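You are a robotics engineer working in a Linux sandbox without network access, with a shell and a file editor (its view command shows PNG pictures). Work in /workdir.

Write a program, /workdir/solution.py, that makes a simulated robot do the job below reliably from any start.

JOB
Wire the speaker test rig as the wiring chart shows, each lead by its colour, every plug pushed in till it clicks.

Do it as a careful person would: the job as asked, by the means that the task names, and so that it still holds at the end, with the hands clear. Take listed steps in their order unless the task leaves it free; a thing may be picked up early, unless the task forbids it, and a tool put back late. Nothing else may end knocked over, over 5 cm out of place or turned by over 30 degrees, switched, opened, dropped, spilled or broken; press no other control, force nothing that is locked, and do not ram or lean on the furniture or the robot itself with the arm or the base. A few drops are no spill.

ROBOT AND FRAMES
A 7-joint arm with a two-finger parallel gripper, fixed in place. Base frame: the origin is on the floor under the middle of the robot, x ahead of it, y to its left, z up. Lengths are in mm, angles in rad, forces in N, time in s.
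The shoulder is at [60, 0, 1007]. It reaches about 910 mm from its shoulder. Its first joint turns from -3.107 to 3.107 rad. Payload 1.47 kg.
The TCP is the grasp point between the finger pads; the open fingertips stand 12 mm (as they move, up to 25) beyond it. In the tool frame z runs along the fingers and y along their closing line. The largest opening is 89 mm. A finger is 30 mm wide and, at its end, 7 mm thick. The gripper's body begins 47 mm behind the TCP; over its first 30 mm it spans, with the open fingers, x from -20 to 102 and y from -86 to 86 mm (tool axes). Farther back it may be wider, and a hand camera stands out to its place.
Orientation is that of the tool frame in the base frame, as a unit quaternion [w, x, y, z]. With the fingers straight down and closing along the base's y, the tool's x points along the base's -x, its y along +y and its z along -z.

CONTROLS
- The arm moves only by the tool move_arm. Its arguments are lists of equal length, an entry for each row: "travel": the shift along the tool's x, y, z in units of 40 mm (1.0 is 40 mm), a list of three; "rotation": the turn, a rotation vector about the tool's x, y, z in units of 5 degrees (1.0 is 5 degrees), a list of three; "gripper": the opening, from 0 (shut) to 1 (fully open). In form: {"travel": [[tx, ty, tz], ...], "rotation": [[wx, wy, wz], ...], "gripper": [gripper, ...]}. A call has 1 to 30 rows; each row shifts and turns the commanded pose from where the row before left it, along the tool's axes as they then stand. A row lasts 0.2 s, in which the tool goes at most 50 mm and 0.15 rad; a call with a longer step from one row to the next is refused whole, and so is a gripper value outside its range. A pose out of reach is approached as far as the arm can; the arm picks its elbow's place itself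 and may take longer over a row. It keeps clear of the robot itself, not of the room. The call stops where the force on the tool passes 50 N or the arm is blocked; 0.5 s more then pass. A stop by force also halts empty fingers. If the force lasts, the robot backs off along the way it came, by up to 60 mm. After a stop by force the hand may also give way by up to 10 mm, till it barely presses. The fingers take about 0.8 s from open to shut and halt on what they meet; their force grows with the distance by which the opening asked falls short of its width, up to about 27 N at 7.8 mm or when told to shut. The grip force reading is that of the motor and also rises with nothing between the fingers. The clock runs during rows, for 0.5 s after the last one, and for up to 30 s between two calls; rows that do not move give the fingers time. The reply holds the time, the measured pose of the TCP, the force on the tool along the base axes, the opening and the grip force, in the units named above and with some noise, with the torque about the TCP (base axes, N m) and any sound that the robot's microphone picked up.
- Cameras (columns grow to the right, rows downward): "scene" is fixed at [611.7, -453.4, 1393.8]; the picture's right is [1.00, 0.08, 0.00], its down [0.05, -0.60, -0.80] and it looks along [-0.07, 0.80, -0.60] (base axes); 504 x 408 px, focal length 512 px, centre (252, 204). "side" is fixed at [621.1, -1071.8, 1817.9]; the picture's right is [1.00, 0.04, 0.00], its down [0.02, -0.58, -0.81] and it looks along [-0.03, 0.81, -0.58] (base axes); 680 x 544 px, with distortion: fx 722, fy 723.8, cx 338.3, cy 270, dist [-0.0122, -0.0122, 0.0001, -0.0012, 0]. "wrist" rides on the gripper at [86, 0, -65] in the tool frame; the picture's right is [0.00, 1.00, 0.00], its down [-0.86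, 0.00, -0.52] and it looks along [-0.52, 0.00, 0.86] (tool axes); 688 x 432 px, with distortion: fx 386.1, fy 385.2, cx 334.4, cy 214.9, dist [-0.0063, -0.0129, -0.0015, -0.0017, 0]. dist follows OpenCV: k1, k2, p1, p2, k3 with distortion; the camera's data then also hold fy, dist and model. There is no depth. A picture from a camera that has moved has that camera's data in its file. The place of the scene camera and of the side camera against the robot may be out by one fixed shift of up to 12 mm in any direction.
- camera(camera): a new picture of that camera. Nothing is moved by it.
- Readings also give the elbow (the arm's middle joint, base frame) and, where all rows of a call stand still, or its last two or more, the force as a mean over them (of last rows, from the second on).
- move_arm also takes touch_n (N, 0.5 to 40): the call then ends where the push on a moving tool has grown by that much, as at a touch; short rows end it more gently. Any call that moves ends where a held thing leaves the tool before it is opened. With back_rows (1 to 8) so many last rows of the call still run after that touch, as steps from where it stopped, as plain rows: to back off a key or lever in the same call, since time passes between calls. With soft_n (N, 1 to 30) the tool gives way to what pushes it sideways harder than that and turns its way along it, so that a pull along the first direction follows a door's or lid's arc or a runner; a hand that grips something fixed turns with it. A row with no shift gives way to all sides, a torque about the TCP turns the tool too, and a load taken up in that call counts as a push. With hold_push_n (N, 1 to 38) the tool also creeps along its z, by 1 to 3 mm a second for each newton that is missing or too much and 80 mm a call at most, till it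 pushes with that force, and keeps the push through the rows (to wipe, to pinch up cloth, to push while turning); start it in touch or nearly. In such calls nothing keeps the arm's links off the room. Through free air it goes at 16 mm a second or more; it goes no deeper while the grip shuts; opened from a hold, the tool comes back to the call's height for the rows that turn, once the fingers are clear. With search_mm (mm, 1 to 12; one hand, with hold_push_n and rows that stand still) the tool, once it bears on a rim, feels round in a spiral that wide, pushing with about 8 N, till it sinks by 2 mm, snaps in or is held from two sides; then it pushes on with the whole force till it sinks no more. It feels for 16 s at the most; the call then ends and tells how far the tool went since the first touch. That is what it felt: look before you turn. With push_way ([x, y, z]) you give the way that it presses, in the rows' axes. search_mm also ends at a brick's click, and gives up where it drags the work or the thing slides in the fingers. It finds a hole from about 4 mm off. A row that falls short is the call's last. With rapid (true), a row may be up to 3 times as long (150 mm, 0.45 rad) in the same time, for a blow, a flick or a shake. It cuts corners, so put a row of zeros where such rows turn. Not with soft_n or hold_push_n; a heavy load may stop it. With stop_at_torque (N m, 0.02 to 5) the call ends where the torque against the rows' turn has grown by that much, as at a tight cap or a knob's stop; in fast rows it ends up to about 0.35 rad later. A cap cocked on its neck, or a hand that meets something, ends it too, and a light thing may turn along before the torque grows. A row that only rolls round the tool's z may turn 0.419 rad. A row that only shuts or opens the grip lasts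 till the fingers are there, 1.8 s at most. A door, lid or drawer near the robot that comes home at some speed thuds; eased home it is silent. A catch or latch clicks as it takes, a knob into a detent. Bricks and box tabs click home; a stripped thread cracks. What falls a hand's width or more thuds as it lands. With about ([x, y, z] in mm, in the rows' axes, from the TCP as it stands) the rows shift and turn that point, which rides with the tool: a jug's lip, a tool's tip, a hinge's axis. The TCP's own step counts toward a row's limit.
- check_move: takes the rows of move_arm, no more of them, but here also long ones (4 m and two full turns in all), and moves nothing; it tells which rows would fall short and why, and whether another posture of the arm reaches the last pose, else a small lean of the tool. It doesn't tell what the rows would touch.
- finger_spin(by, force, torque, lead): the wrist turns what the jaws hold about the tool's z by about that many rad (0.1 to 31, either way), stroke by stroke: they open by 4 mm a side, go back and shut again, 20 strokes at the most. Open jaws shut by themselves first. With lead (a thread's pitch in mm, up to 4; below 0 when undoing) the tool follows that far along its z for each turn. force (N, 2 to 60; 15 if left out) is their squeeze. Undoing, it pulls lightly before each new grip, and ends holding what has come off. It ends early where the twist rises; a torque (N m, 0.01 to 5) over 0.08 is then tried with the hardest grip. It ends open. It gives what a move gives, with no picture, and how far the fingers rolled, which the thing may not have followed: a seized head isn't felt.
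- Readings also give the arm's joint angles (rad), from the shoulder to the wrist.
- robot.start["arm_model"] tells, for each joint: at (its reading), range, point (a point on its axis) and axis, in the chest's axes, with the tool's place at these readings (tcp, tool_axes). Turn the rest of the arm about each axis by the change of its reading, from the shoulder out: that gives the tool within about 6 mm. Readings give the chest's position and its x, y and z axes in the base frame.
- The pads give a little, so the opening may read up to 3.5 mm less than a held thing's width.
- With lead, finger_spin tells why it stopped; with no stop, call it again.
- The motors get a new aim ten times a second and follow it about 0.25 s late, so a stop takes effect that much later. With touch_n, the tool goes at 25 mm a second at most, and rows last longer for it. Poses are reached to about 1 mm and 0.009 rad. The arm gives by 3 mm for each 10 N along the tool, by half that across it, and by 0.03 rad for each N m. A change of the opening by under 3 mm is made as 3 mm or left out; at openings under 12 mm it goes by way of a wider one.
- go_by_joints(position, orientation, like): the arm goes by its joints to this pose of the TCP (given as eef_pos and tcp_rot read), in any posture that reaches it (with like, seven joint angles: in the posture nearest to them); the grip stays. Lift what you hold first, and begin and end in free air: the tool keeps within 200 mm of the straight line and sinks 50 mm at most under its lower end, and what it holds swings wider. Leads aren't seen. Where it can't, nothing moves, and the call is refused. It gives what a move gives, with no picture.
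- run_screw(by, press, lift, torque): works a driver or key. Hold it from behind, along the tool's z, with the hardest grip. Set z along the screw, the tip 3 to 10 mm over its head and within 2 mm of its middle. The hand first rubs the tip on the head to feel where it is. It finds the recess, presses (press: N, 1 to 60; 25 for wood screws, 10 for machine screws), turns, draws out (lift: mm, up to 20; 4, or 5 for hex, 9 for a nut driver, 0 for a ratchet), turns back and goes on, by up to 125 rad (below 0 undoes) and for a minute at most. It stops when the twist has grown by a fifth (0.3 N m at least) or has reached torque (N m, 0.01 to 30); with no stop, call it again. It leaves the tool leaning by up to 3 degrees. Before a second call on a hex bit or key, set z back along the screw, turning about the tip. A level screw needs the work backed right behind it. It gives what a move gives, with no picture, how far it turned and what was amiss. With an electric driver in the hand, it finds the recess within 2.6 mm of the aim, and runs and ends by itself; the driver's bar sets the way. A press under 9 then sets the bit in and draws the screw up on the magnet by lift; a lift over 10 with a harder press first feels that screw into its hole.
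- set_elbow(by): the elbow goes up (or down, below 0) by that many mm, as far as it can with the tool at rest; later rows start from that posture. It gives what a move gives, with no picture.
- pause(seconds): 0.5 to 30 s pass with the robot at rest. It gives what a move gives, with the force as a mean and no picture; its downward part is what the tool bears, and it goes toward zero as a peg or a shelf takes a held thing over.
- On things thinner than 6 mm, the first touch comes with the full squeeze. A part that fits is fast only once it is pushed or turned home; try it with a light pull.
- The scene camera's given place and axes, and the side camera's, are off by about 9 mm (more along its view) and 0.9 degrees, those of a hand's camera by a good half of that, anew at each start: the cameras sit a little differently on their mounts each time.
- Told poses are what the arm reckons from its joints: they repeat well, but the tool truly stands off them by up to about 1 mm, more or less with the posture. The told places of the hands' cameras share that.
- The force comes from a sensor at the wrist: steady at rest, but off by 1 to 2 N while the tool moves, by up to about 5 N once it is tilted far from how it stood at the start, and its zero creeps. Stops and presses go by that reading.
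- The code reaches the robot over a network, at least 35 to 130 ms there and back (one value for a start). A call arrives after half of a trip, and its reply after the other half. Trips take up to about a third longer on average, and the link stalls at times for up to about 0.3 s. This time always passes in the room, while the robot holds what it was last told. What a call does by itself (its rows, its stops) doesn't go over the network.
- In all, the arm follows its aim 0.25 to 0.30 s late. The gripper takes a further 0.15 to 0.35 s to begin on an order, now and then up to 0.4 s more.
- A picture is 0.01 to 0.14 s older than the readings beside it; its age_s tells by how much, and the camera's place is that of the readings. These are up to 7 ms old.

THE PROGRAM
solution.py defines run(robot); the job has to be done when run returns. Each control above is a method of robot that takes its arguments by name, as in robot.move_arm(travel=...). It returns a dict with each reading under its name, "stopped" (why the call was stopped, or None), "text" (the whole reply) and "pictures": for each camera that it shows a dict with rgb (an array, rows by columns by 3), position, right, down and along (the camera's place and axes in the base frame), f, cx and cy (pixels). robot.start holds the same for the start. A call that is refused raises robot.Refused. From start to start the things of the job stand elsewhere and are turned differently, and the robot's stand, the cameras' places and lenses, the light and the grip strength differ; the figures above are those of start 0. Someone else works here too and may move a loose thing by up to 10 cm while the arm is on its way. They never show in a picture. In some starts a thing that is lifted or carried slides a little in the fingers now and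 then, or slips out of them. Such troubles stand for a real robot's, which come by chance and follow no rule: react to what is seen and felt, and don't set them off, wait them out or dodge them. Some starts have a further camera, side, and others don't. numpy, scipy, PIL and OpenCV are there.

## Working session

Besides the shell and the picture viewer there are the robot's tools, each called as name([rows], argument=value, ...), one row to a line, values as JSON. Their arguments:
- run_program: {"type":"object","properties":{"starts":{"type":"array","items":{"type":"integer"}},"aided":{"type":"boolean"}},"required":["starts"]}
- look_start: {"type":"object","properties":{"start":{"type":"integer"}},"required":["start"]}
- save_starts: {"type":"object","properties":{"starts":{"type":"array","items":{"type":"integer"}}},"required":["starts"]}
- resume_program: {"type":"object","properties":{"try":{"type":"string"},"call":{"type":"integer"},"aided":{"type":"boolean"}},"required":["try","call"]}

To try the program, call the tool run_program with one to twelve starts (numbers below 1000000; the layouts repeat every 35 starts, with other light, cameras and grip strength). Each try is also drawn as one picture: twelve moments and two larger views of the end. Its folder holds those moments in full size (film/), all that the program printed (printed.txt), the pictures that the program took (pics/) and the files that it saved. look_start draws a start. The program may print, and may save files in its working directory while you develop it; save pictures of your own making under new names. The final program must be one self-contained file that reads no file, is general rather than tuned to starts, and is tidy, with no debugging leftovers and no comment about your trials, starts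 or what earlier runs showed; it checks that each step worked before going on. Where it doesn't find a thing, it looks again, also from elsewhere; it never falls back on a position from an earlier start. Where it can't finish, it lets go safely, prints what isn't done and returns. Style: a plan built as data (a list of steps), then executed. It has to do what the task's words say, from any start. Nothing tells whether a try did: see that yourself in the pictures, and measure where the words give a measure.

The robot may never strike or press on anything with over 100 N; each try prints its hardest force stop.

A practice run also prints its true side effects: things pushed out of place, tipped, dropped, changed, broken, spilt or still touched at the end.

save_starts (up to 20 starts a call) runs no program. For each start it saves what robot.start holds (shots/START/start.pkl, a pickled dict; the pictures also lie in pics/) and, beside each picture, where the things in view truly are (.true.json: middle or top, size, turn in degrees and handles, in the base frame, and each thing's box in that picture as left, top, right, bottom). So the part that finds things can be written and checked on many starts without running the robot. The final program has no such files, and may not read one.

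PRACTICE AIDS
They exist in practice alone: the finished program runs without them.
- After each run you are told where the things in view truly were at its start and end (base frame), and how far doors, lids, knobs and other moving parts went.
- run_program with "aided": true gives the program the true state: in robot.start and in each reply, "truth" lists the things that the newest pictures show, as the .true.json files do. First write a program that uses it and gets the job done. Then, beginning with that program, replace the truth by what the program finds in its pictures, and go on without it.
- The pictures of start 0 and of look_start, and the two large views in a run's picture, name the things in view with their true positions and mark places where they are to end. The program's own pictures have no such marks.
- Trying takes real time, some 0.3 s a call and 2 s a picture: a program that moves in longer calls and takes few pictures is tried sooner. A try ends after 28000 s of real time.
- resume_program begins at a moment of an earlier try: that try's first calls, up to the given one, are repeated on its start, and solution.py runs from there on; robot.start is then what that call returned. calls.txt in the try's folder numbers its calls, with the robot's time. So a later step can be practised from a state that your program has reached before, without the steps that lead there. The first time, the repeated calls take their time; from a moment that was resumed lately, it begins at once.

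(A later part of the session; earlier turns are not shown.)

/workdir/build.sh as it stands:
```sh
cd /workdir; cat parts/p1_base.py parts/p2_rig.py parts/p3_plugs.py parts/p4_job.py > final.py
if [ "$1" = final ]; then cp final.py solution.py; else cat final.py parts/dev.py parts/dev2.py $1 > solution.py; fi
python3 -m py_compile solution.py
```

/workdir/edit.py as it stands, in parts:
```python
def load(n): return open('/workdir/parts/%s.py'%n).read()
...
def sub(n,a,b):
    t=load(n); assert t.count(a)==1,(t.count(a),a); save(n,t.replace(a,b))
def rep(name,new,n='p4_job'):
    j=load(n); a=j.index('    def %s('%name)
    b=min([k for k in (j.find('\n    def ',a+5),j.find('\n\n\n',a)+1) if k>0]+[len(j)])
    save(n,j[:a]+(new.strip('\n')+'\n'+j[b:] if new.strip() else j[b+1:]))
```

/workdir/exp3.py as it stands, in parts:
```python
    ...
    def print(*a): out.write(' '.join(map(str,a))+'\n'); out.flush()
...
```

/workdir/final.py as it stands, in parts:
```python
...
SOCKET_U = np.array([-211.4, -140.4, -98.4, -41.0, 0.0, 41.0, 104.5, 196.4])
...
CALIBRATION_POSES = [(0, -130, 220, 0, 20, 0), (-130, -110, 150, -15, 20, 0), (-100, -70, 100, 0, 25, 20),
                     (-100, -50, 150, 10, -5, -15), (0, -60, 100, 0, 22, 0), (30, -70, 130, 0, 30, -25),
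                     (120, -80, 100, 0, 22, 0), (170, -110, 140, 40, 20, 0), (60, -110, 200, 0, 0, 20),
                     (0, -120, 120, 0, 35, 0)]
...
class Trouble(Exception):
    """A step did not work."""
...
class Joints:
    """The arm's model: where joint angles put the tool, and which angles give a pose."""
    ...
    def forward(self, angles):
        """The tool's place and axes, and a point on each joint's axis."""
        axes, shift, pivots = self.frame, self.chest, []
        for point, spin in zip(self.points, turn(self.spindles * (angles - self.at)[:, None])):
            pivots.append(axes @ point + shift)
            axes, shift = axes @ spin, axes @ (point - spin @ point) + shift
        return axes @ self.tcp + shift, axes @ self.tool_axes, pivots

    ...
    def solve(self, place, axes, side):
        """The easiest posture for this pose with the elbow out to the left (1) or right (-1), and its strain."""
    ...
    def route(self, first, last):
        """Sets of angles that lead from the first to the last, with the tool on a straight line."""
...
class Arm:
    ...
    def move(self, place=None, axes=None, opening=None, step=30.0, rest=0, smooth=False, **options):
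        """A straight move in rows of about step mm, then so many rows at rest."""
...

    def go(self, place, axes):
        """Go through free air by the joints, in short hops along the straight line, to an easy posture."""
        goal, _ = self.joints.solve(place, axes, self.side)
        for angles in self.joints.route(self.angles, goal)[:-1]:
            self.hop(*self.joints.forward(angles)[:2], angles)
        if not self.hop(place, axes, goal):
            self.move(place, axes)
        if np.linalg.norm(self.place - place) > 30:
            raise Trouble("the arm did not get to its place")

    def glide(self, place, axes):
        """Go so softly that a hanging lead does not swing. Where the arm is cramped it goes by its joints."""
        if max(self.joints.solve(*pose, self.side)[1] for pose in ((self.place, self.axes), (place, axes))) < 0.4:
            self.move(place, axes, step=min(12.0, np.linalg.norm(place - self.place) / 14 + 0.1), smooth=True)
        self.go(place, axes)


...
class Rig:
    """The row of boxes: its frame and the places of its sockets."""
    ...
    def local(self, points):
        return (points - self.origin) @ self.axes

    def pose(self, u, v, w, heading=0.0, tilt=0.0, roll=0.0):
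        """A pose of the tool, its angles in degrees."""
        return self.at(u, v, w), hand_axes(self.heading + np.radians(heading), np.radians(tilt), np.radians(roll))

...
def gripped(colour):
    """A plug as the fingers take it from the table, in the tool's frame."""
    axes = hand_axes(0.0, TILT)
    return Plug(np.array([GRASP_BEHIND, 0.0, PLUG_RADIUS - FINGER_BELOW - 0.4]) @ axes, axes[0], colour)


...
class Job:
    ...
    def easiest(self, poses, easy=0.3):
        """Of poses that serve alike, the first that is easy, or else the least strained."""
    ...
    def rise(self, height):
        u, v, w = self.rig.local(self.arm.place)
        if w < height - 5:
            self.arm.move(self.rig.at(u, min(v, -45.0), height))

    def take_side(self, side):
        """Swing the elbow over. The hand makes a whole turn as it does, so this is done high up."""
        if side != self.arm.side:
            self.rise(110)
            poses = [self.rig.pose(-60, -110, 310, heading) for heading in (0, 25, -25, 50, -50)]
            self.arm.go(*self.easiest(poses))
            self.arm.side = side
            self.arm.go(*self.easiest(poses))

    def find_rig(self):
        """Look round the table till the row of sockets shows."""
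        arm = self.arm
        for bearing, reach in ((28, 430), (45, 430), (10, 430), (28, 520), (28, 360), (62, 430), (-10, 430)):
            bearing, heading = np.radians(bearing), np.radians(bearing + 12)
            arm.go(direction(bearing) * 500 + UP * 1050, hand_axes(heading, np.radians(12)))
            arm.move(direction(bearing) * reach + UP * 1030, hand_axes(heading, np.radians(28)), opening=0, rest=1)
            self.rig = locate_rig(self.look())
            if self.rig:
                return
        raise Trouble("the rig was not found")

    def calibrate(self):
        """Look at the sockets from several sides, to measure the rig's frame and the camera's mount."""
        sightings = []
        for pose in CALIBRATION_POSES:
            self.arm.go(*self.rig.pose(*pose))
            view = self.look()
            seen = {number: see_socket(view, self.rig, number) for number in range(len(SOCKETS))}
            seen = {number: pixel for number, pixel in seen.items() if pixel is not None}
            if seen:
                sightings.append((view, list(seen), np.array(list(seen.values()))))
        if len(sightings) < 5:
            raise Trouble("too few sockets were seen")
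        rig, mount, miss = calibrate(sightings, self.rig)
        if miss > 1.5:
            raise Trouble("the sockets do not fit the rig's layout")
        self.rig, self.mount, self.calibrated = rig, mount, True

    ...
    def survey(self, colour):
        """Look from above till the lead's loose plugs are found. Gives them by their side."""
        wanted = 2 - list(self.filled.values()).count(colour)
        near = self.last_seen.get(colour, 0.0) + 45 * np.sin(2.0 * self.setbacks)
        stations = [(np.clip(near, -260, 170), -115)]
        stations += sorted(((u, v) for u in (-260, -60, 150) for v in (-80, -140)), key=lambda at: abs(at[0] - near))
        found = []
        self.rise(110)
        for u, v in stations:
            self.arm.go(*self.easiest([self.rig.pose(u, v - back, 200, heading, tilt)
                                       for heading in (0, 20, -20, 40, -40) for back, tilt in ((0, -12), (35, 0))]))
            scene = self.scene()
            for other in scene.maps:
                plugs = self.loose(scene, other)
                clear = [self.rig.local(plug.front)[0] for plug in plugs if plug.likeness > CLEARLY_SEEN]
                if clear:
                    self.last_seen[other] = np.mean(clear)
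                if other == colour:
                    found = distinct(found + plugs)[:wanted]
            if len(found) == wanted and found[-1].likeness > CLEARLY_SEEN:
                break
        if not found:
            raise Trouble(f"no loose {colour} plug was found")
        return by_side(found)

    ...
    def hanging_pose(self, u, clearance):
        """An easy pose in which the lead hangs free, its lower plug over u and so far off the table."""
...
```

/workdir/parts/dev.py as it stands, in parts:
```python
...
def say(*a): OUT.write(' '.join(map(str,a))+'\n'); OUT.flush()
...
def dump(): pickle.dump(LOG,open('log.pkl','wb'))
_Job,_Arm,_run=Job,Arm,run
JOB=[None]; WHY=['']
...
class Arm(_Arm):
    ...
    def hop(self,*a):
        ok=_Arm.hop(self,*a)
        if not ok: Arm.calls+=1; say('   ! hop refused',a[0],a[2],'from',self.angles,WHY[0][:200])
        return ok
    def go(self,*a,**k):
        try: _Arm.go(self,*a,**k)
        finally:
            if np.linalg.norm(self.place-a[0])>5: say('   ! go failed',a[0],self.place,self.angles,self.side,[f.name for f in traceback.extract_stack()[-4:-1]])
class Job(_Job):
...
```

```bash
cd /workdir && cat > t24.py <<'EOF'
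import pickle,sys,glob,numpy as np,os
np.set_printoptions(suppress=True,precision=2,linewidth=220)
n=0;J=[]
for f in sorted(sum([glob.glob('runs/%s*/log.pkl'%a) for a in sys.argv[1:]],[])):
    g=f.replace('log.pkl','moves.pkl')
    if not os.path.exists(g): pickle.dump([l for l in pickle.load(open(f,'rb')) if l['tag']=='move'],open(g,'wb'))
    M=pickle.load(open(g,'rb'))
    for i,(a,b) in enumerate(zip(M,M[1:])):
        d=np.abs(b['angles']-a['angles']).max()
        if b['who']=='go':
            n+=1; J.append(d)
            if d>1.15: print(f.split('/')[1],b['call'],a['who'],a['at'].round(),b['at'].round(),a['angles'],b['angles'],'%.1f'%d)
print(n,np.percentile(J,[50,90,99,99.9]))
EOF
python3 t24.py 022 025 026 027 029 | cut -c1-230 | tail -50
```

```text
022_start1065 14 go [-108.  -80.  113.] [-100.  -70.  100.] [ 0.76  0.   -0.13  2.51  1.15  0.55  2.24] [ 2.01  0.22 -1.35  2.48  1.33  0.58  1.98] 1.2
022_start1068 223 take [-159. -115.  200.] [-141.  -78.  142.] [ 1.89  1.78 -2.19  2.14  1.42  2.2   2.82] [ 2.15  0.58 -1.58  2.25  0.85  1.02  2.66] 1.2
022_start1068 301 go [-189. -113.  236.] [-125. -111.  272.] [ 0.77  0.01 -0.12  2.01  0.34  1.39  2.61] [ 1.65  0.35 -1.38  1.8   0.65  1.76  2.6 ] 1.3
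022_start1076 16 go [ -82. -105.  162.] [-129. -110.  150.] [ 1.35 -0.05 -0.8   2.38  0.31  0.53  2.87] [-0.67 -0.38  1.42  2.45  0.65  0.48  2.87] 2.2
022_start1077 136 go [-280. -131.  139.] [-270. -123.  168.] [-0.33 -0.29  0.71  2.57 -2.32 -0.44 -1.29] [-0.68  0.41  1.88  2.47 -1.14  1.54 -1.97] 2.0
022_start1078 19 go [-107.  -80.  112.] [-100.  -70.  100.] [ 0.75  0.   -0.13  2.51  1.15  0.54  2.25] [ 2.02  0.22 -1.37  2.47  1.33  0.59  1.99] 1.3
025_start1081 21 go [-98. -51. 131.] [-100.  -50.  150.] [ 0.94 -0.   -0.3   2.34  0.3   0.83  2.69] [ 2.4   0.23 -1.58  2.27 -0.05  0.93  3.02] 1.5
025_start1081 443 rise [-213.  -82.  100.] [-211.  -80.  100.] [-0.83  0.72  1.65  2.63 -1.26  0.53 -2.61] [ 1.15 -0.12 -0.2   2.73 -0.52  0.17 -2.47] 2.0
025_start1106 413 go [ 41. -75. 190.] [104. -75. 190.] [-0.74  1.46  1.9   1.49 -1.48  1.91 -2.88] [-2.38 -1.4   1.31  1.26  1.48  1.87  1.82] 4.7
025_start1106 418 go [127. -79. 188.] [135. -80. 186.] [-2.23 -1.04  1.93  1.33  0.38  1.22 -0.27] [-0.87  0.97  1.14  1.35 -0.36  1.17 -0.98] 2.0
025_start1106 421 go [153. -80. 183.] [196. -75. 190.] [-0.83  1.18  1.5   1.32 -1.17  1.45 -2.35] [ 0.26  1.11 -1.02  0.69  0.87  1.61  2.05] 4.4
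025_start1111 11 go [ -82. -107.  165.] [-130. -110.  150.] [ 1.29 -0.03 -0.75  2.36  0.33  0.53  2.85] [-0.75 -0.33  1.47  2.44  0.57  0.45  2.92] 2.2
025_start1112 480 go [105. -75. 190.] [197. -75. 190.] [-0.84  1.51  1.96  1.46 -1.55  1.96 -3.03] [ 0.41  0.98 -1.07  1.05  0.82  1.5   1.89] 4.9
026_start1088 583 go [-270.  -98.   91.] [-269.  -99.   68.] [0.67 0.01 0.07 2.56 0.89 0.39 1.81] [ 2.01  0.22 -1.21  2.54  1.17  0.41  1.59] 1.3
026_start1088 618 go [-269.  -95.   92.] [-269.  -95.   68.] [0.65 0.01 0.09 2.56 0.9  0.38 1.81] [ 1.98  0.22 -1.18  2.53  1.17  0.41  1.6 ] 1.3
026_start1088 651 go [-270.  -94.   91.] [-270.  -95.   68.] [0.66 0.02 0.08 2.55 0.88 0.39 1.84] [ 1.95  0.21 -1.14  2.53  1.16  0.39  1.61] 1.3
026_start1095 138 go [  1. -68. 140.] [ -0. -91. 169.] [ 0.39  0.02 -0.08  2.32  0.59  0.9   2.56] [ 1.45  0.42 -1.35  2.06  0.78  1.52  2.63] 1.3
027_start1096 19 go [-107.  -80.  112.] [-100.  -70.   99.] [ 0.81 -0.01 -0.19  2.53  1.16  0.53  2.21] [ 1.99  0.19 -1.34  2.5   1.32  0.57  1.95] 1.2
027_start1096 199 go [   7. -110.  230.] [  41. -109.  191.] [ 1.44  0.4  -1.54  2.17  1.22  1.69  2.2 ] [ 1.53  0.26 -0.76  2.11  2.35 -0.66  1.99] 2.3
027_start1096 211 go [110. -82. 216.] [108. -70. 273.] [ 1.07 -0.14 -0.63  2.4   1.81  0.02  1.95] [ 1.3   0.19 -1.32  1.96  0.93  1.27  2.12] 1.2
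027_start1099 16 go [ -82. -105.  164.] [-130. -110.  150.] [ 1.33 -0.05 -0.78  2.37  0.29  0.53  2.85] [-0.68 -0.35  1.41  2.46  0.64  0.46  2.84] 2.2
027_start1100 19 go [-107.  -80.  112.] [-100.  -70.  100.] [ 0.74  0.01 -0.11  2.49  1.18  0.55  2.25] [ 2.01  0.26 -1.35  2.45  1.35  0.6   2.01] 1.3
029_start2124 16 go [ -85. -113.  171.] [-130. -110.  151.] [ 0.72 -0.02 -0.27  2.35  0.28  0.52  2.81] [ 2.23  0.15 -1.63  2.43  0.3   0.4   3.  ] 1.5
029_start2127 466 go [105. -75. 191.] [ 65. -10. 146.] [-0.86  1.48  1.92  1.47 -1.5   1.93 -3.02] [ 0.11  0.8  -0.09  1.08  0.15  1.51  0.61] 3.6
029_start2127 476 go [146. -67. 182.] [196. -74. 190.] [-0.81  1.12  1.48  1.36 -1.25  1.63 -2.43] [ 0.42  0.97 -1.07  1.08  0.82  1.49  1.89] 4.3
5754 [0.45 0.66 0.81 2.25]
```

```bash
cd /workdir && ls shots | head -40 | tr '\n' ' '; cat > t25.py <<'EOF'
import pickle,sys,glob,numpy as np
from final import *
np.set_printoptions(suppress=True,precision=2,linewidth=220)
st=pickle.load(open(sorted(glob.glob('shots/*/start.pkl'))[0],'rb')); J=Joints(st); print(J.limits.T)
print({tuple(pickle.load(open(f,'rb'))['chest position']) for f in glob.glob('shots/*/start.pkl')})
A=np.array([l['angles'] for f in glob.glob('runs/02*/moves.pkl') for l in pickle.load(open(f,'rb')) if l['who']=='go'])
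print(A.min(0),A.max(0))
for run in('025_start1106','025_start1112','025_start1081','025_start1057','025_start1113'):
    l=[l for l in pickle.load(open('runs/%s/log.pkl'%run,'rb')) if l['tag']=='look'][-1]; rig=Rig(*l['rig']); print(run,rig.origin)
    for u in(-211,0,104,196):
        print('  ',u,[[ '%.1f'%J.solve(*rig.pose(u,-75,190,h,0),side)[1] for h in(0,15,-15,30,-30)] for side in(1,-1)],J.solve(*rig.pose(u,-75,190,15,0),-1)[0])
EOF
python3 t25.py
```

```text
0 1 10 11 12 13 14 15 16 17 18 19 2 20 21 22 23 24 25 26 27 28 29 3 30 31 32 33 34 35 36 37 38 39 4 5 6 7 8 9 [[-3.05 -2.02 -3.05 -0.05 -3.05 -1.66 -3.05]
 [ 3.05  2.06  3.05  3.16  3.05  3.11  3.05]]
{(-0.0, 0.1, 1006.9), (0.1, 0.1, 1007.1), (0.2, 0.0, 1006.9), (0.1, 0.1, 1007.2), (-0.1, 0.1, 1007.1), (0.0, -0.1, 1007.0), (-0.2, 0.1, 1006.9), (-0.1, 0.1, 1006.8), (0.0, 0.2, 1007.1), (-0.2, -0.1, 1007.0), (0.0, -0.1, 1006.8), (0.1, -0.1, 1007.0), (0.1, -0.1, 1007.1), (0.0, 0.0, 1007.0), (0.0, 0.0, 1007.1), (-0.1, -0.1, 1006.9), (0.1, 0.2, 1006.9), (0.1, -0.0, 1007.0), (0.2, 0.2, 1006.9), (-0.1, -0.1, 1006.7), (-0.1, -0.0, 1007.0), (-0.0, 0.0, 1006.9), (0.0, 0.1, 1007.0), (0.0, 0.1, 1007.1), (0.0, -0.2, 1006.8), (0.1, -0.0, 1006.9)}
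[-2.38 -1.4  -2.37  0.53 -2.32 -0.89 -3.06] [2.44 1.82 2.39 2.82 2.68 2.48 3.04]
025_start1106 [665.56 149.68 739.75]
   -211 [['0.0', '0.0', '0.0', '0.0', '0.2'], ['0.1', '0.5', '0.0', '1.1', '0.0']] [-0.57  1.61  2.04  1.97 -1.42  2.01 -2.76]
   0 [['0.0', '0.0', '0.0', '0.0', '0.0'], ['1.2', 'inf', '0.5', 'inf', '0.1']] [-0.75  1.59  2.01  1.73 -1.57  2.   -3.02]
   104 [['0.0', '0.0', '0.0', '0.0', '0.0'], ['inf', 'inf', 'inf', 'inf', '0.5']] [-0.84  1.43  1.84  1.63 -1.57  1.78 -3.02]
   196 [['0.0', '0.0', '0.0', '0.0', '0.0'], ['inf', 'inf', 'inf', 'inf', 'inf']] [-0.88  1.28  1.63  1.55 -1.57  1.51 -3.02]
025_start1112 [630.41 113.56 740.53]
   -211 [['1.1', '0.9', '1.5', '0.9', '0.3'], ['0.1', '0.4', '0.0', '1.0', '0.0']] [-0.71  1.64  2.07  2.14 -1.35  2.02 -2.72]
   0 [['0.0', '0.0', '0.0', '0.0', '0.0'], ['1.1', 'inf', '0.5', 'inf', '0.1']] [-0.84  1.68  2.1   1.85 -1.57  2.12 -3.02]
   104 [['0.0', '0.0', '0.0', '0.0', '0.0'], ['inf', 'inf', '1.2', 'inf', '0.5']] [-0.95  1.49  1.92  1.74 -1.57  1.87 -3.02]
   196 [['0.0', '0.0', '0.0', '0.0', '0.0'], ['inf', 'inf', 'inf', 'inf', '1.4']] [-1.    1.3   1.7   1.65 -1.57  1.57 -3.02]
025_start1081 [487.54 255.87 740.91]
   -211 [['inf', '1.4', 'inf', '1.1', '1.9'], ['0.0', '0.0', '0.0', '0.2', '1.0']] [-0.67  0.65  1.85  2.25 -0.68  1.19 -2.66]
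   0 [['1.0', '0.9', '1.4', '0.9', '0.3'], ['0.2', '0.5', '0.0', '1.1', '0.0']] [-0.71  1.66  2.08  2.13 -1.37  2.05 -2.75]
   104 [['0.0', '0.0', '0.0', '0.0', '0.0'], ['0.5', '1.1', '0.2', 'inf', '0.0']] [-0.81  1.68  2.09  1.99 -1.46  2.09 -3.01]
   196 [['0.0', '0.0', '0.0', '0.0', '0.0'], ['1.1', 'inf', '0.4', 'inf', '0.1']] [-0.83  1.69  2.11  1.86 -1.57  2.13 -3.02]
025_start1057 [665.63 291.   739.96]
   -211 [['0.0', '0.0', '0.3', '0.0', '0.9'], ['0.1', '0.3', '0.0', '1.0', '0.0']] [-0.21  1.35  1.81  1.63 -1.33  1.79 -2.72]
   0 [['0.0', '0.0', '0.0', '0.0', '0.2'], ['0.8', 'inf', '0.2', 'inf', '0.0']] [-0.42  1.51  1.95  1.49 -1.57  1.94 -3.02]
   104 [['0.0', '0.0', '0.0', '0.0', '0.2'], ['inf', 'inf', '0.8', 'inf', '0.2']] [-0.54  1.43  1.84  1.45 -1.57  1.79 -3.02]
   196 [['0.0', '0.0', '0.0', '0.0', '0.4'], ['inf', 'inf', 'inf', 'inf', '1.0']] [-0.61  1.35  1.7   1.39 -1.57  1.61 -3.02]
025_start1113 [523.72 289.76 739.99]
   -211 [['inf', '1.3', 'inf', '0.7', '1.5'], ['0.0', '0.0', '0.0', '0.2', '0.0']] [-0.43  0.71  1.65  2.07 -0.75  1.25 -2.66]
   0 [['0.0', '0.0', '0.0', '0.0', '0.2'], ['0.2', '0.5', '0.0', '1.3', '0.0']] [-0.58  1.64  2.06  1.96 -1.44  2.05 -2.79]
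   104 [['0.0', '0.0', '0.0', '0.0', '0.0'], ['0.5', 'inf', '0.1', 'inf', '0.0']] [-0.65  1.68  2.1   1.83 -1.55  2.11 -3.02]
   196 [['0.0', '0.0', '0.0', '0.0', '0.0'], ['1.1', 'inf', '0.5', 'inf', '0.1']] [-0.75  1.59  2.02  1.74 -1.57  2.01 -3.02]
```

```bash
cd /workdir && cat > t26.py <<'EOF'
import sys,re,itertools
R=[l.split() for l in open('runs/%s/calls.txt'%sys.argv[1]) if l[0].isdigit()]
out=[];prev=0
for k,g in itertools.groupby(R,key=lambda r:r[3]):
    g=list(g); out.append('%s%s%s'%(k[0],g[0][0],'x%d'%len(g) if len(g)>1 else '')+('(%ds)'%float(g[0][1]) if k[0]=='c' else ''))
print(' '.join(o for o in out if int(re.match(r'\w(\d+)',o).group(1))>=int(sys.argv[2]) and int(re.match(r'\w(\d+)',o).group(1))<=int(sys.argv[3])))
EOF
python3 t26.py 028_start2124 70 410; echo; python3 t26.py 028_start2127 330 470
```

```text
g70 c71(104s) g72x2 c74(107s) m75 g76x2 c78(113s) g79 m80x6 g86 m87 g88 m89 g90 m91 g92x2 c94(145s) g95 m96 c97(148s) m98x18 g116x2 c118(180s) m119 g120x2 c122(185s) g123 m124x5 g129x2 m131 c132(199s) m133x16 g149x2 c151(229s) g152 c153(231s) m154 g155x2 c157(235s) g158 m159x6 g165 m166 g167 m168 g169 m170 g171x2 c173(268s) g174 m175 c176(271s) m177x19 g196 c197(303s) m198 g199x2 c201(308s) g202 m203x5 g208x2 m210 c211(322s) m212x16 g228x2 c230(352s) m231 g232x2 c234(356s) g235 m236x6 g242 m243 g244 m245 g246 m247 g248x2 c250(389s) g251 m252 c253(392s) m254x15 g269x2 c271(420s) m272 g273x2 c275(424s) g276 m277x5 g282 m283 c284(437s) m285x17 g302x2 c304(468s) m305 g306x2 c308(472s) g309 m310x6 g316 m317 g318 m319 g320 m321 g322x2 c324(505s) g325 m326 c327(508s) m328 c329(510s) m330x15 g345x2 c347(539s) m348 g349x2 c351(543s) g352 m353x5 g358x2 m360 c361(557s) m362x31 g393x2 c395(609s) g396 c397(610s) g398 c399(612s) g400 c401(613s) g402 c403(614s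) g404 c405(616s) g406 c407(617s) g408 c409(619s)

m330 g331x2 c333(516s) g334 m335x5 g340 m341 c342(529s) m343 c344(531s) m345x17 g362x2 c364(562s) m365 g366x4 c370(573s) g371 m372x5 g377 m378x6 g384x5 c389(605s) m390 g391x4 c395(616s) g396 m397x5 g402 m403 g404x2 m406 g407x2 m409x2 g411x5 c416(656s) m417 g418 m419 g420 m421 g422x4 m426x5 g431x2 c433(688s) g434x9 m443 g444x4 c448(711s) g449 m450x6 g456 m457 g458 m459 g460 m461 g462 m463x7 g470x2
```

```bash
cd /workdir && python3 - <<'EOF'
import pickle
l=[l for l in pickle.load(open('runs/029_start2127/log.pkl','rb')) if l['tag']=='look'][-1]
open('x_res.py','w').write('''
def _run(robot):
    j=Job(robot); j.rig=Rig(%r,%r); j.mount=np.array(%r); j.calibrated=True; j.arm.side=1 if j.arm.angles[2]<0 else -1; j.arm.grip=0; j.held=gripped('white')
    np.set_printoptions(precision=2)
    print(j.rig.local(j.arm.place),j.arm.angles,j.arm.reply['opening'],robot.start['text'][:100])
    for side in (1,-1):
        j.arm.side=side; p=j.hanging_pose(j.rig.local(j.arm.place)[0],28); print(side,j.rig.local(p[0]),j.arm.joints.solve(*p,side))
'''%(l['rig'][0].tolist(),float(l['rig'][1]),l['mount'].tolist()))
EOF
sh build.sh x_res.py
```

```text
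(no output)
```

resume_program(try="runs/028_start2127", call=376)

```text
start 2127: the program ran to its end; ended at 584 s after 0 calls; force stops 0; side effects: rig white lead b is still touched; picture: runs/030_start2127/film.png
truly, at the start (base frame, mm): white lead middle [519.0, -73.0, 743.0]; white plug middle [570.0, 7.0, 747.0], turned -49.0 degrees; white plug middle [605.0, -33.0, 747.0], turned -49.0 degrees; yellow lead middle [428.0, 116.0, 745.0]; yellow plug middle [453.0, 209.0, 747.0], turned -29.0 degrees; yellow plug middle [499.0, 178.0, 747.0], turned -32.0 degrees; blue lead middle [612.0, -83.0, 743.0]; blue plug middle [693.0, -27.0, 747.0], turned -80.0 degrees; blue plug middle [703.0, -81.0, 747.0], turned -80.0 degrees; red lead middle [469.0, 57.0, 744.0]; red plug middle [527.0, 127.0, 747.0], turned -60.0 degrees; red plug middle [565.0, 83.0, 747.0], turned -59.0 degrees
truly, at the end (base frame, mm): white lead middle [273.0, 232.0, 775.0]; white plug middle [311.0, 325.0, 749.0], turned 53.0 degrees; white plug middle [372.0, 238.0, 817.0], turned -72.0 degrees; yellow lead middle [520.0, 93.0, 756.0]; yellow plug middle [556.0, 179.0, 774.0], turned -45.0 degrees; yellow plug middle [597.0, 139.0, 774.0], turned -45.0 degrees; blue lead middle [609.0, 6.0, 757.0]; blue plug middle [626.0, 110.0, 774.0], turned -45.0 degrees; blue plug middle [700.0, 36.0, 774.0], turned -45.0 degrees; red lead middle [651.0, -31.0, 760.0]; red plug middle [655.0, 81.0, 774.0], turned -45.0 degrees; red plug middle [765.0, -29.0, 774.0], turned -45.0 degrees; duster middle [442.0, 455.0, 759.0], its own corners [[535.0, 493.0, 741.0], [476.0, 393.0, 741.0], [366.0, 467.0, 748.0], [447.0, 530.0, 751.0]], 18% lying open
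[-279.19 -115.04   99.83] [ 1.23  0.06 -0.34  2.38  2.67 -0.41  0.98] 14.1 time: 583.6
eef_pos: [349.7, 230.0, 839.3]
tcp_rot: [0.189, -0.159, 0.968, 0.031]
wrist_force: [0.8,
1 [-279.19  -42.8   316.9 ] (array([ 1.99,  0.54, -1.65,  1.67,  0.44,  1.71,  2.65]), np.float64(0.0056372250448858624))
-1 [-279.19  -63.2   339.  ] (array([-1.31,  0.84,  2.32,  2.26, -0.75,  1.19, -2.66]), np.float64(0.06613260989553428))
```

```bash
cd /workdir && cat > t27.py <<'EOF'
import pickle,sys,glob,re,numpy as np
from final import *
np.set_printoptions(suppress=True,precision=1,linewidth=220)
st=pickle.load(open('shots/0/start.pkl','rb')); J=Joints(st)
O={}
for f in glob.glob('runs/0[12]*/log.txt'):
    m=re.search(r'calibrated.*?\[ *([\d.]+) +([\d.]+) +([\d.]+) *\]',open(f).read())
    if m: o=np.array(m.groups(),float); O.setdefault(tuple((o[:2]/35.36).round()),[o,set()])[1].add(int(f.split('start')[1].split('/')[0])%35)
for k in sorted(O):
    o,ls=O[k]; rig=Rig(o,np.pi/4)
    print(o[:2].round(),sorted(ls),np.array([J.solve(*rig.pose(*p),1)[1] for p in CALIBRATION_POSES]),[round(float(min(J.solve(*rig.pose(-60,-110,310,h),s)[1] for h in(0,25,-25,50,-50))),1) for s in(1,-1)])
EOF
python3 t27.py
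```

```text
[486. 255.] [10, 31] [1.8 2.2 0.9 inf 0.8 1.  0.  0.  0.7 1.3] [0.4, 0.0]
[524. 290.] [8, 11, 15, 28] [1.4 2.1 0.2 0.5 0.  0.5 0.  0.  0.  1. ] [0.3, 0.0]
[559. 256.] [18] [1.3 1.7 0.  0.  0.  0.2 0.  0.  0.  0.9] [0.2, 0.0]
[594. 220.] [17] [1.1 1.4 0.  0.  0.  0.1 0.  0.  0.  0.8] [0.1, 0.0]
[595. 290.] [14, 26, 30] [1.  inf 0.  0.  0.  0.1 0.  0.  0.  0. ] [0.0, 0.0]
[594. 361.] [4, 22] [0.9 inf 0.  0.  0.  0.1 0.  0.  0.  0. ] [0.0, 0.0]
[629. 113.] [9, 27] [1.  1.2 0.  0.  0.  0.  0.  0.  0.  0. ] [0.2, 0.0]
[631. 185.] [1, 3, 13] [0.9 1.2 0.  0.  0.  0.  0.  0.  0.  0. ] [0.0, 0.0]
[629. 255.] [2, 24, 34] [0.9 inf 0.  0.  0.  0.1 0.  0.  0.  0. ] [0.0, 0.0]
[630. 326.] [12, 19, 23] [0.  0.9 0.  0.  0.  0.1 0.  0.  0.  0. ] [0.0, 0.0]
[664. 149.] [21] [0.7 1.  0.  0.  0.  0.  0.  0.  0.  0. ] [0.0, 0.0]
[666. 219.] [6, 16, 25] [0.  0.5 0.  0.  0.  0.  0.  0.  0.  0. ] [0.0, 0.0]
[666. 291.] [0, 5, 7, 20, 29, 32, 33] [0.  0.  0.  0.  0.  0.1 0.  0.  0.  0. ] [0.0, 0.0]
```

```bash
cd /workdir && cat >> t27.py <<'EOF'
print()
for k in sorted(O):
    o,ls=O[k]; rig=Rig(o,np.pi/4); R=[]
    for u,v,w,h,t,r in CALIBRATION_POSES:
        S=[]
        for more,less in ((0,0),(0,15),(20,15),(40,15)):
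            S.append(J.solve(*rig.pose(u,v+1.5*less,w,h+more,t-less,r),1)[1])
            if S[-1]<0.3: break
        R.append('%d:%.1f'%(np.argmin(S),min(S)))
    print(o[:2].round(),*R)
EOF
python3 t27.py | tail -13
```

```text
[486. 255.] 3:1.3 3:1.1 1:0.1 2:0.1 1:0.0 3:1.0 0:0.0 0:0.0 1:0.0 3:1.0
[524. 290.] 3:0.9 3:0.8 0:0.2 1:0.1 0:0.0 1:0.1 0:0.0 0:0.0 0:0.0 3:0.0
[559. 256.] 3:0.8 3:0.8 0:0.0 0:0.0 0:0.0 0:0.2 0:0.0 0:0.0 0:0.0 1:0.0
[594. 220.] 2:0.0 3:0.6 0:0.0 0:0.0 0:0.0 0:0.1 0:0.0 0:0.0 0:0.0 1:0.0
[595. 290.] 1:0.0 2:0.0 0:0.0 0:0.0 0:0.0 0:0.1 0:0.0 0:0.0 0:0.0 0:0.0
[594. 361.] 1:0.0 2:0.0 0:0.0 0:0.0 0:0.0 0:0.1 0:0.0 0:0.0 0:0.0 0:0.0
[629. 113.] 1:0.0 3:0.8 0:0.0 0:0.0 0:0.0 0:0.0 0:0.0 0:0.0 0:0.0 0:0.0
[631. 185.] 1:0.0 1:0.0 0:0.0 0:0.0 0:0.0 0:0.0 0:0.0 0:0.0 0:0.0 0:0.0
[629. 255.] 1:0.0 1:0.0 0:0.0 0:0.0 0:0.0 0:0.1 0:0.0 0:0.0 0:0.0 0:0.0
[630. 326.] 0:0.0 1:0.1 0:0.0 0:0.0 0:0.0 0:0.1 0:0.0 0:0.0 0:0.0 0:0.0
[664. 149.] 1:0.0 1:0.0 0:0.0 0:0.0 0:0.0 0:0.0 0:0.0 0:0.0 0:0.0 0:0.0
[666. 219.] 0:0.0 1:0.0 0:0.0 0:0.0 0:0.0 0:0.0 0:0.0 0:0.0 0:0.0 0:0.0
[666. 291.] 0:0.0 0:0.0 0:0.0 0:0.0 0:0.0 0:0.1 0:0.0 0:0.0 0:0.0 0:0.0
```

```bash
cd /workdir && cat > e.py <<'EOF'
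from edit import *
rep('go','''
    def go(self, place, axes):
        """Go through free air by the joints, in short hops along the straight line, to an easy posture.

        A pose that this side's postures don't reach is approached straight, lest the arm swing round to another one.
        """
        goal, strain = self.joints.solve(place, axes, self.side)
        for _ in range(2):
            for angles in self.joints.route(self.angles, goal)[:-1]:
                self.hop(*self.joints.forward(angles)[:2], angles)
            if strain == np.inf or not self.hop(place, axes, goal):
                self.move(place, axes)
            if np.linalg.norm(self.place - place) < 30:
                return
        raise Trouble("the arm did not get to its place")
''','p1_base')
sub('p4_job','''    def find_rig(self):
''','''    def visit(self, poses):
        """Take the empty hand to the easiest of these poses, over the other side where this one is strained."""
        self.rise(110)
        other = -self.arm.side
        if self.strain([self.easiest(poses)], self.arm.side) > 0.8:
            if any(self.strain([pose], other) < 0.5 for pose in poses):
                self.take_side(other)
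        self.arm.go(*self.easiest(poses))

    def find_rig(self):
''')
sub('p4_job','''        for pose in CALIBRATION_POSES:
            self.arm.go(*self.rig.pose(*pose))
''','''        for u, v, w, heading, tilt, roll in CALIBRATION_POSES:
            self.arm.go(*self.easiest([self.rig.pose(u, v + 1.5 * steeper, w, heading + more, tilt - steeper, roll)
                                       for more, steeper in ((0, 0), (0, 15), (20, 15), (40, 15))]))
''')
sub('p4_job','''        self.rise(110)
        for u, v in stations:
            self.arm.go(*self.easiest([self.rig.pose(u, v - back, 200, heading, tilt)
                                       for heading in (0, 20, -20, 40, -40) for back, tilt in ((0, -12), (35, 0))]))
''','''        for u, v in stations:
            self.visit([self.rig.pose(u, v - back, 200, heading, tilt)
                        for heading in (0, 20, -20, 40, -40) for back, tilt in ((0, -12), (35, 0))])
''')
sub('p4_job','''            self.rise(110)
            self.arm.go(*self.easiest([self.rig.pose(SOCKET_U[socket] + aside, -75, 190, heading + more, 0)
                                       for more in (0, 15, -15, 30)]))
''','''            self.visit([self.rig.pose(SOCKET_U[socket] + aside, -75, 190, heading + more) for more in (0, 15, -15, 30)])
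''')
t=open('parts/dev.py').read().replace("""        try: _Arm.go(self,*a,**k)
""","""        s=self.joints.solve(*a,self.side)[1]
        if s>1.6: say('   ! strained %.1f'%s,self.side,JOB[0].rig and JOB[0].rig.local(a[0]),[f.name for f in traceback.extract_stack()[-4:-1]])
        try: _Arm.go(self,*a,**k)
"""); open('parts/dev.py','w').write(t)
t=open('parts/dev2.py').read()+"""_cal=calibrate
def calibrate(s,r):
    x=_cal(s,r); say('  sightings',[len(k[1]) for k in s],'miss %.2f'%x[2]); return x
"""; open('parts/dev2.py','w').write(t)
EOF
python3 e.py && sh build.sh && awk 'length>120{print FILENAME":"FNR": "$0}' parts/p[1-4]*.py
```

```text
(no output)
```

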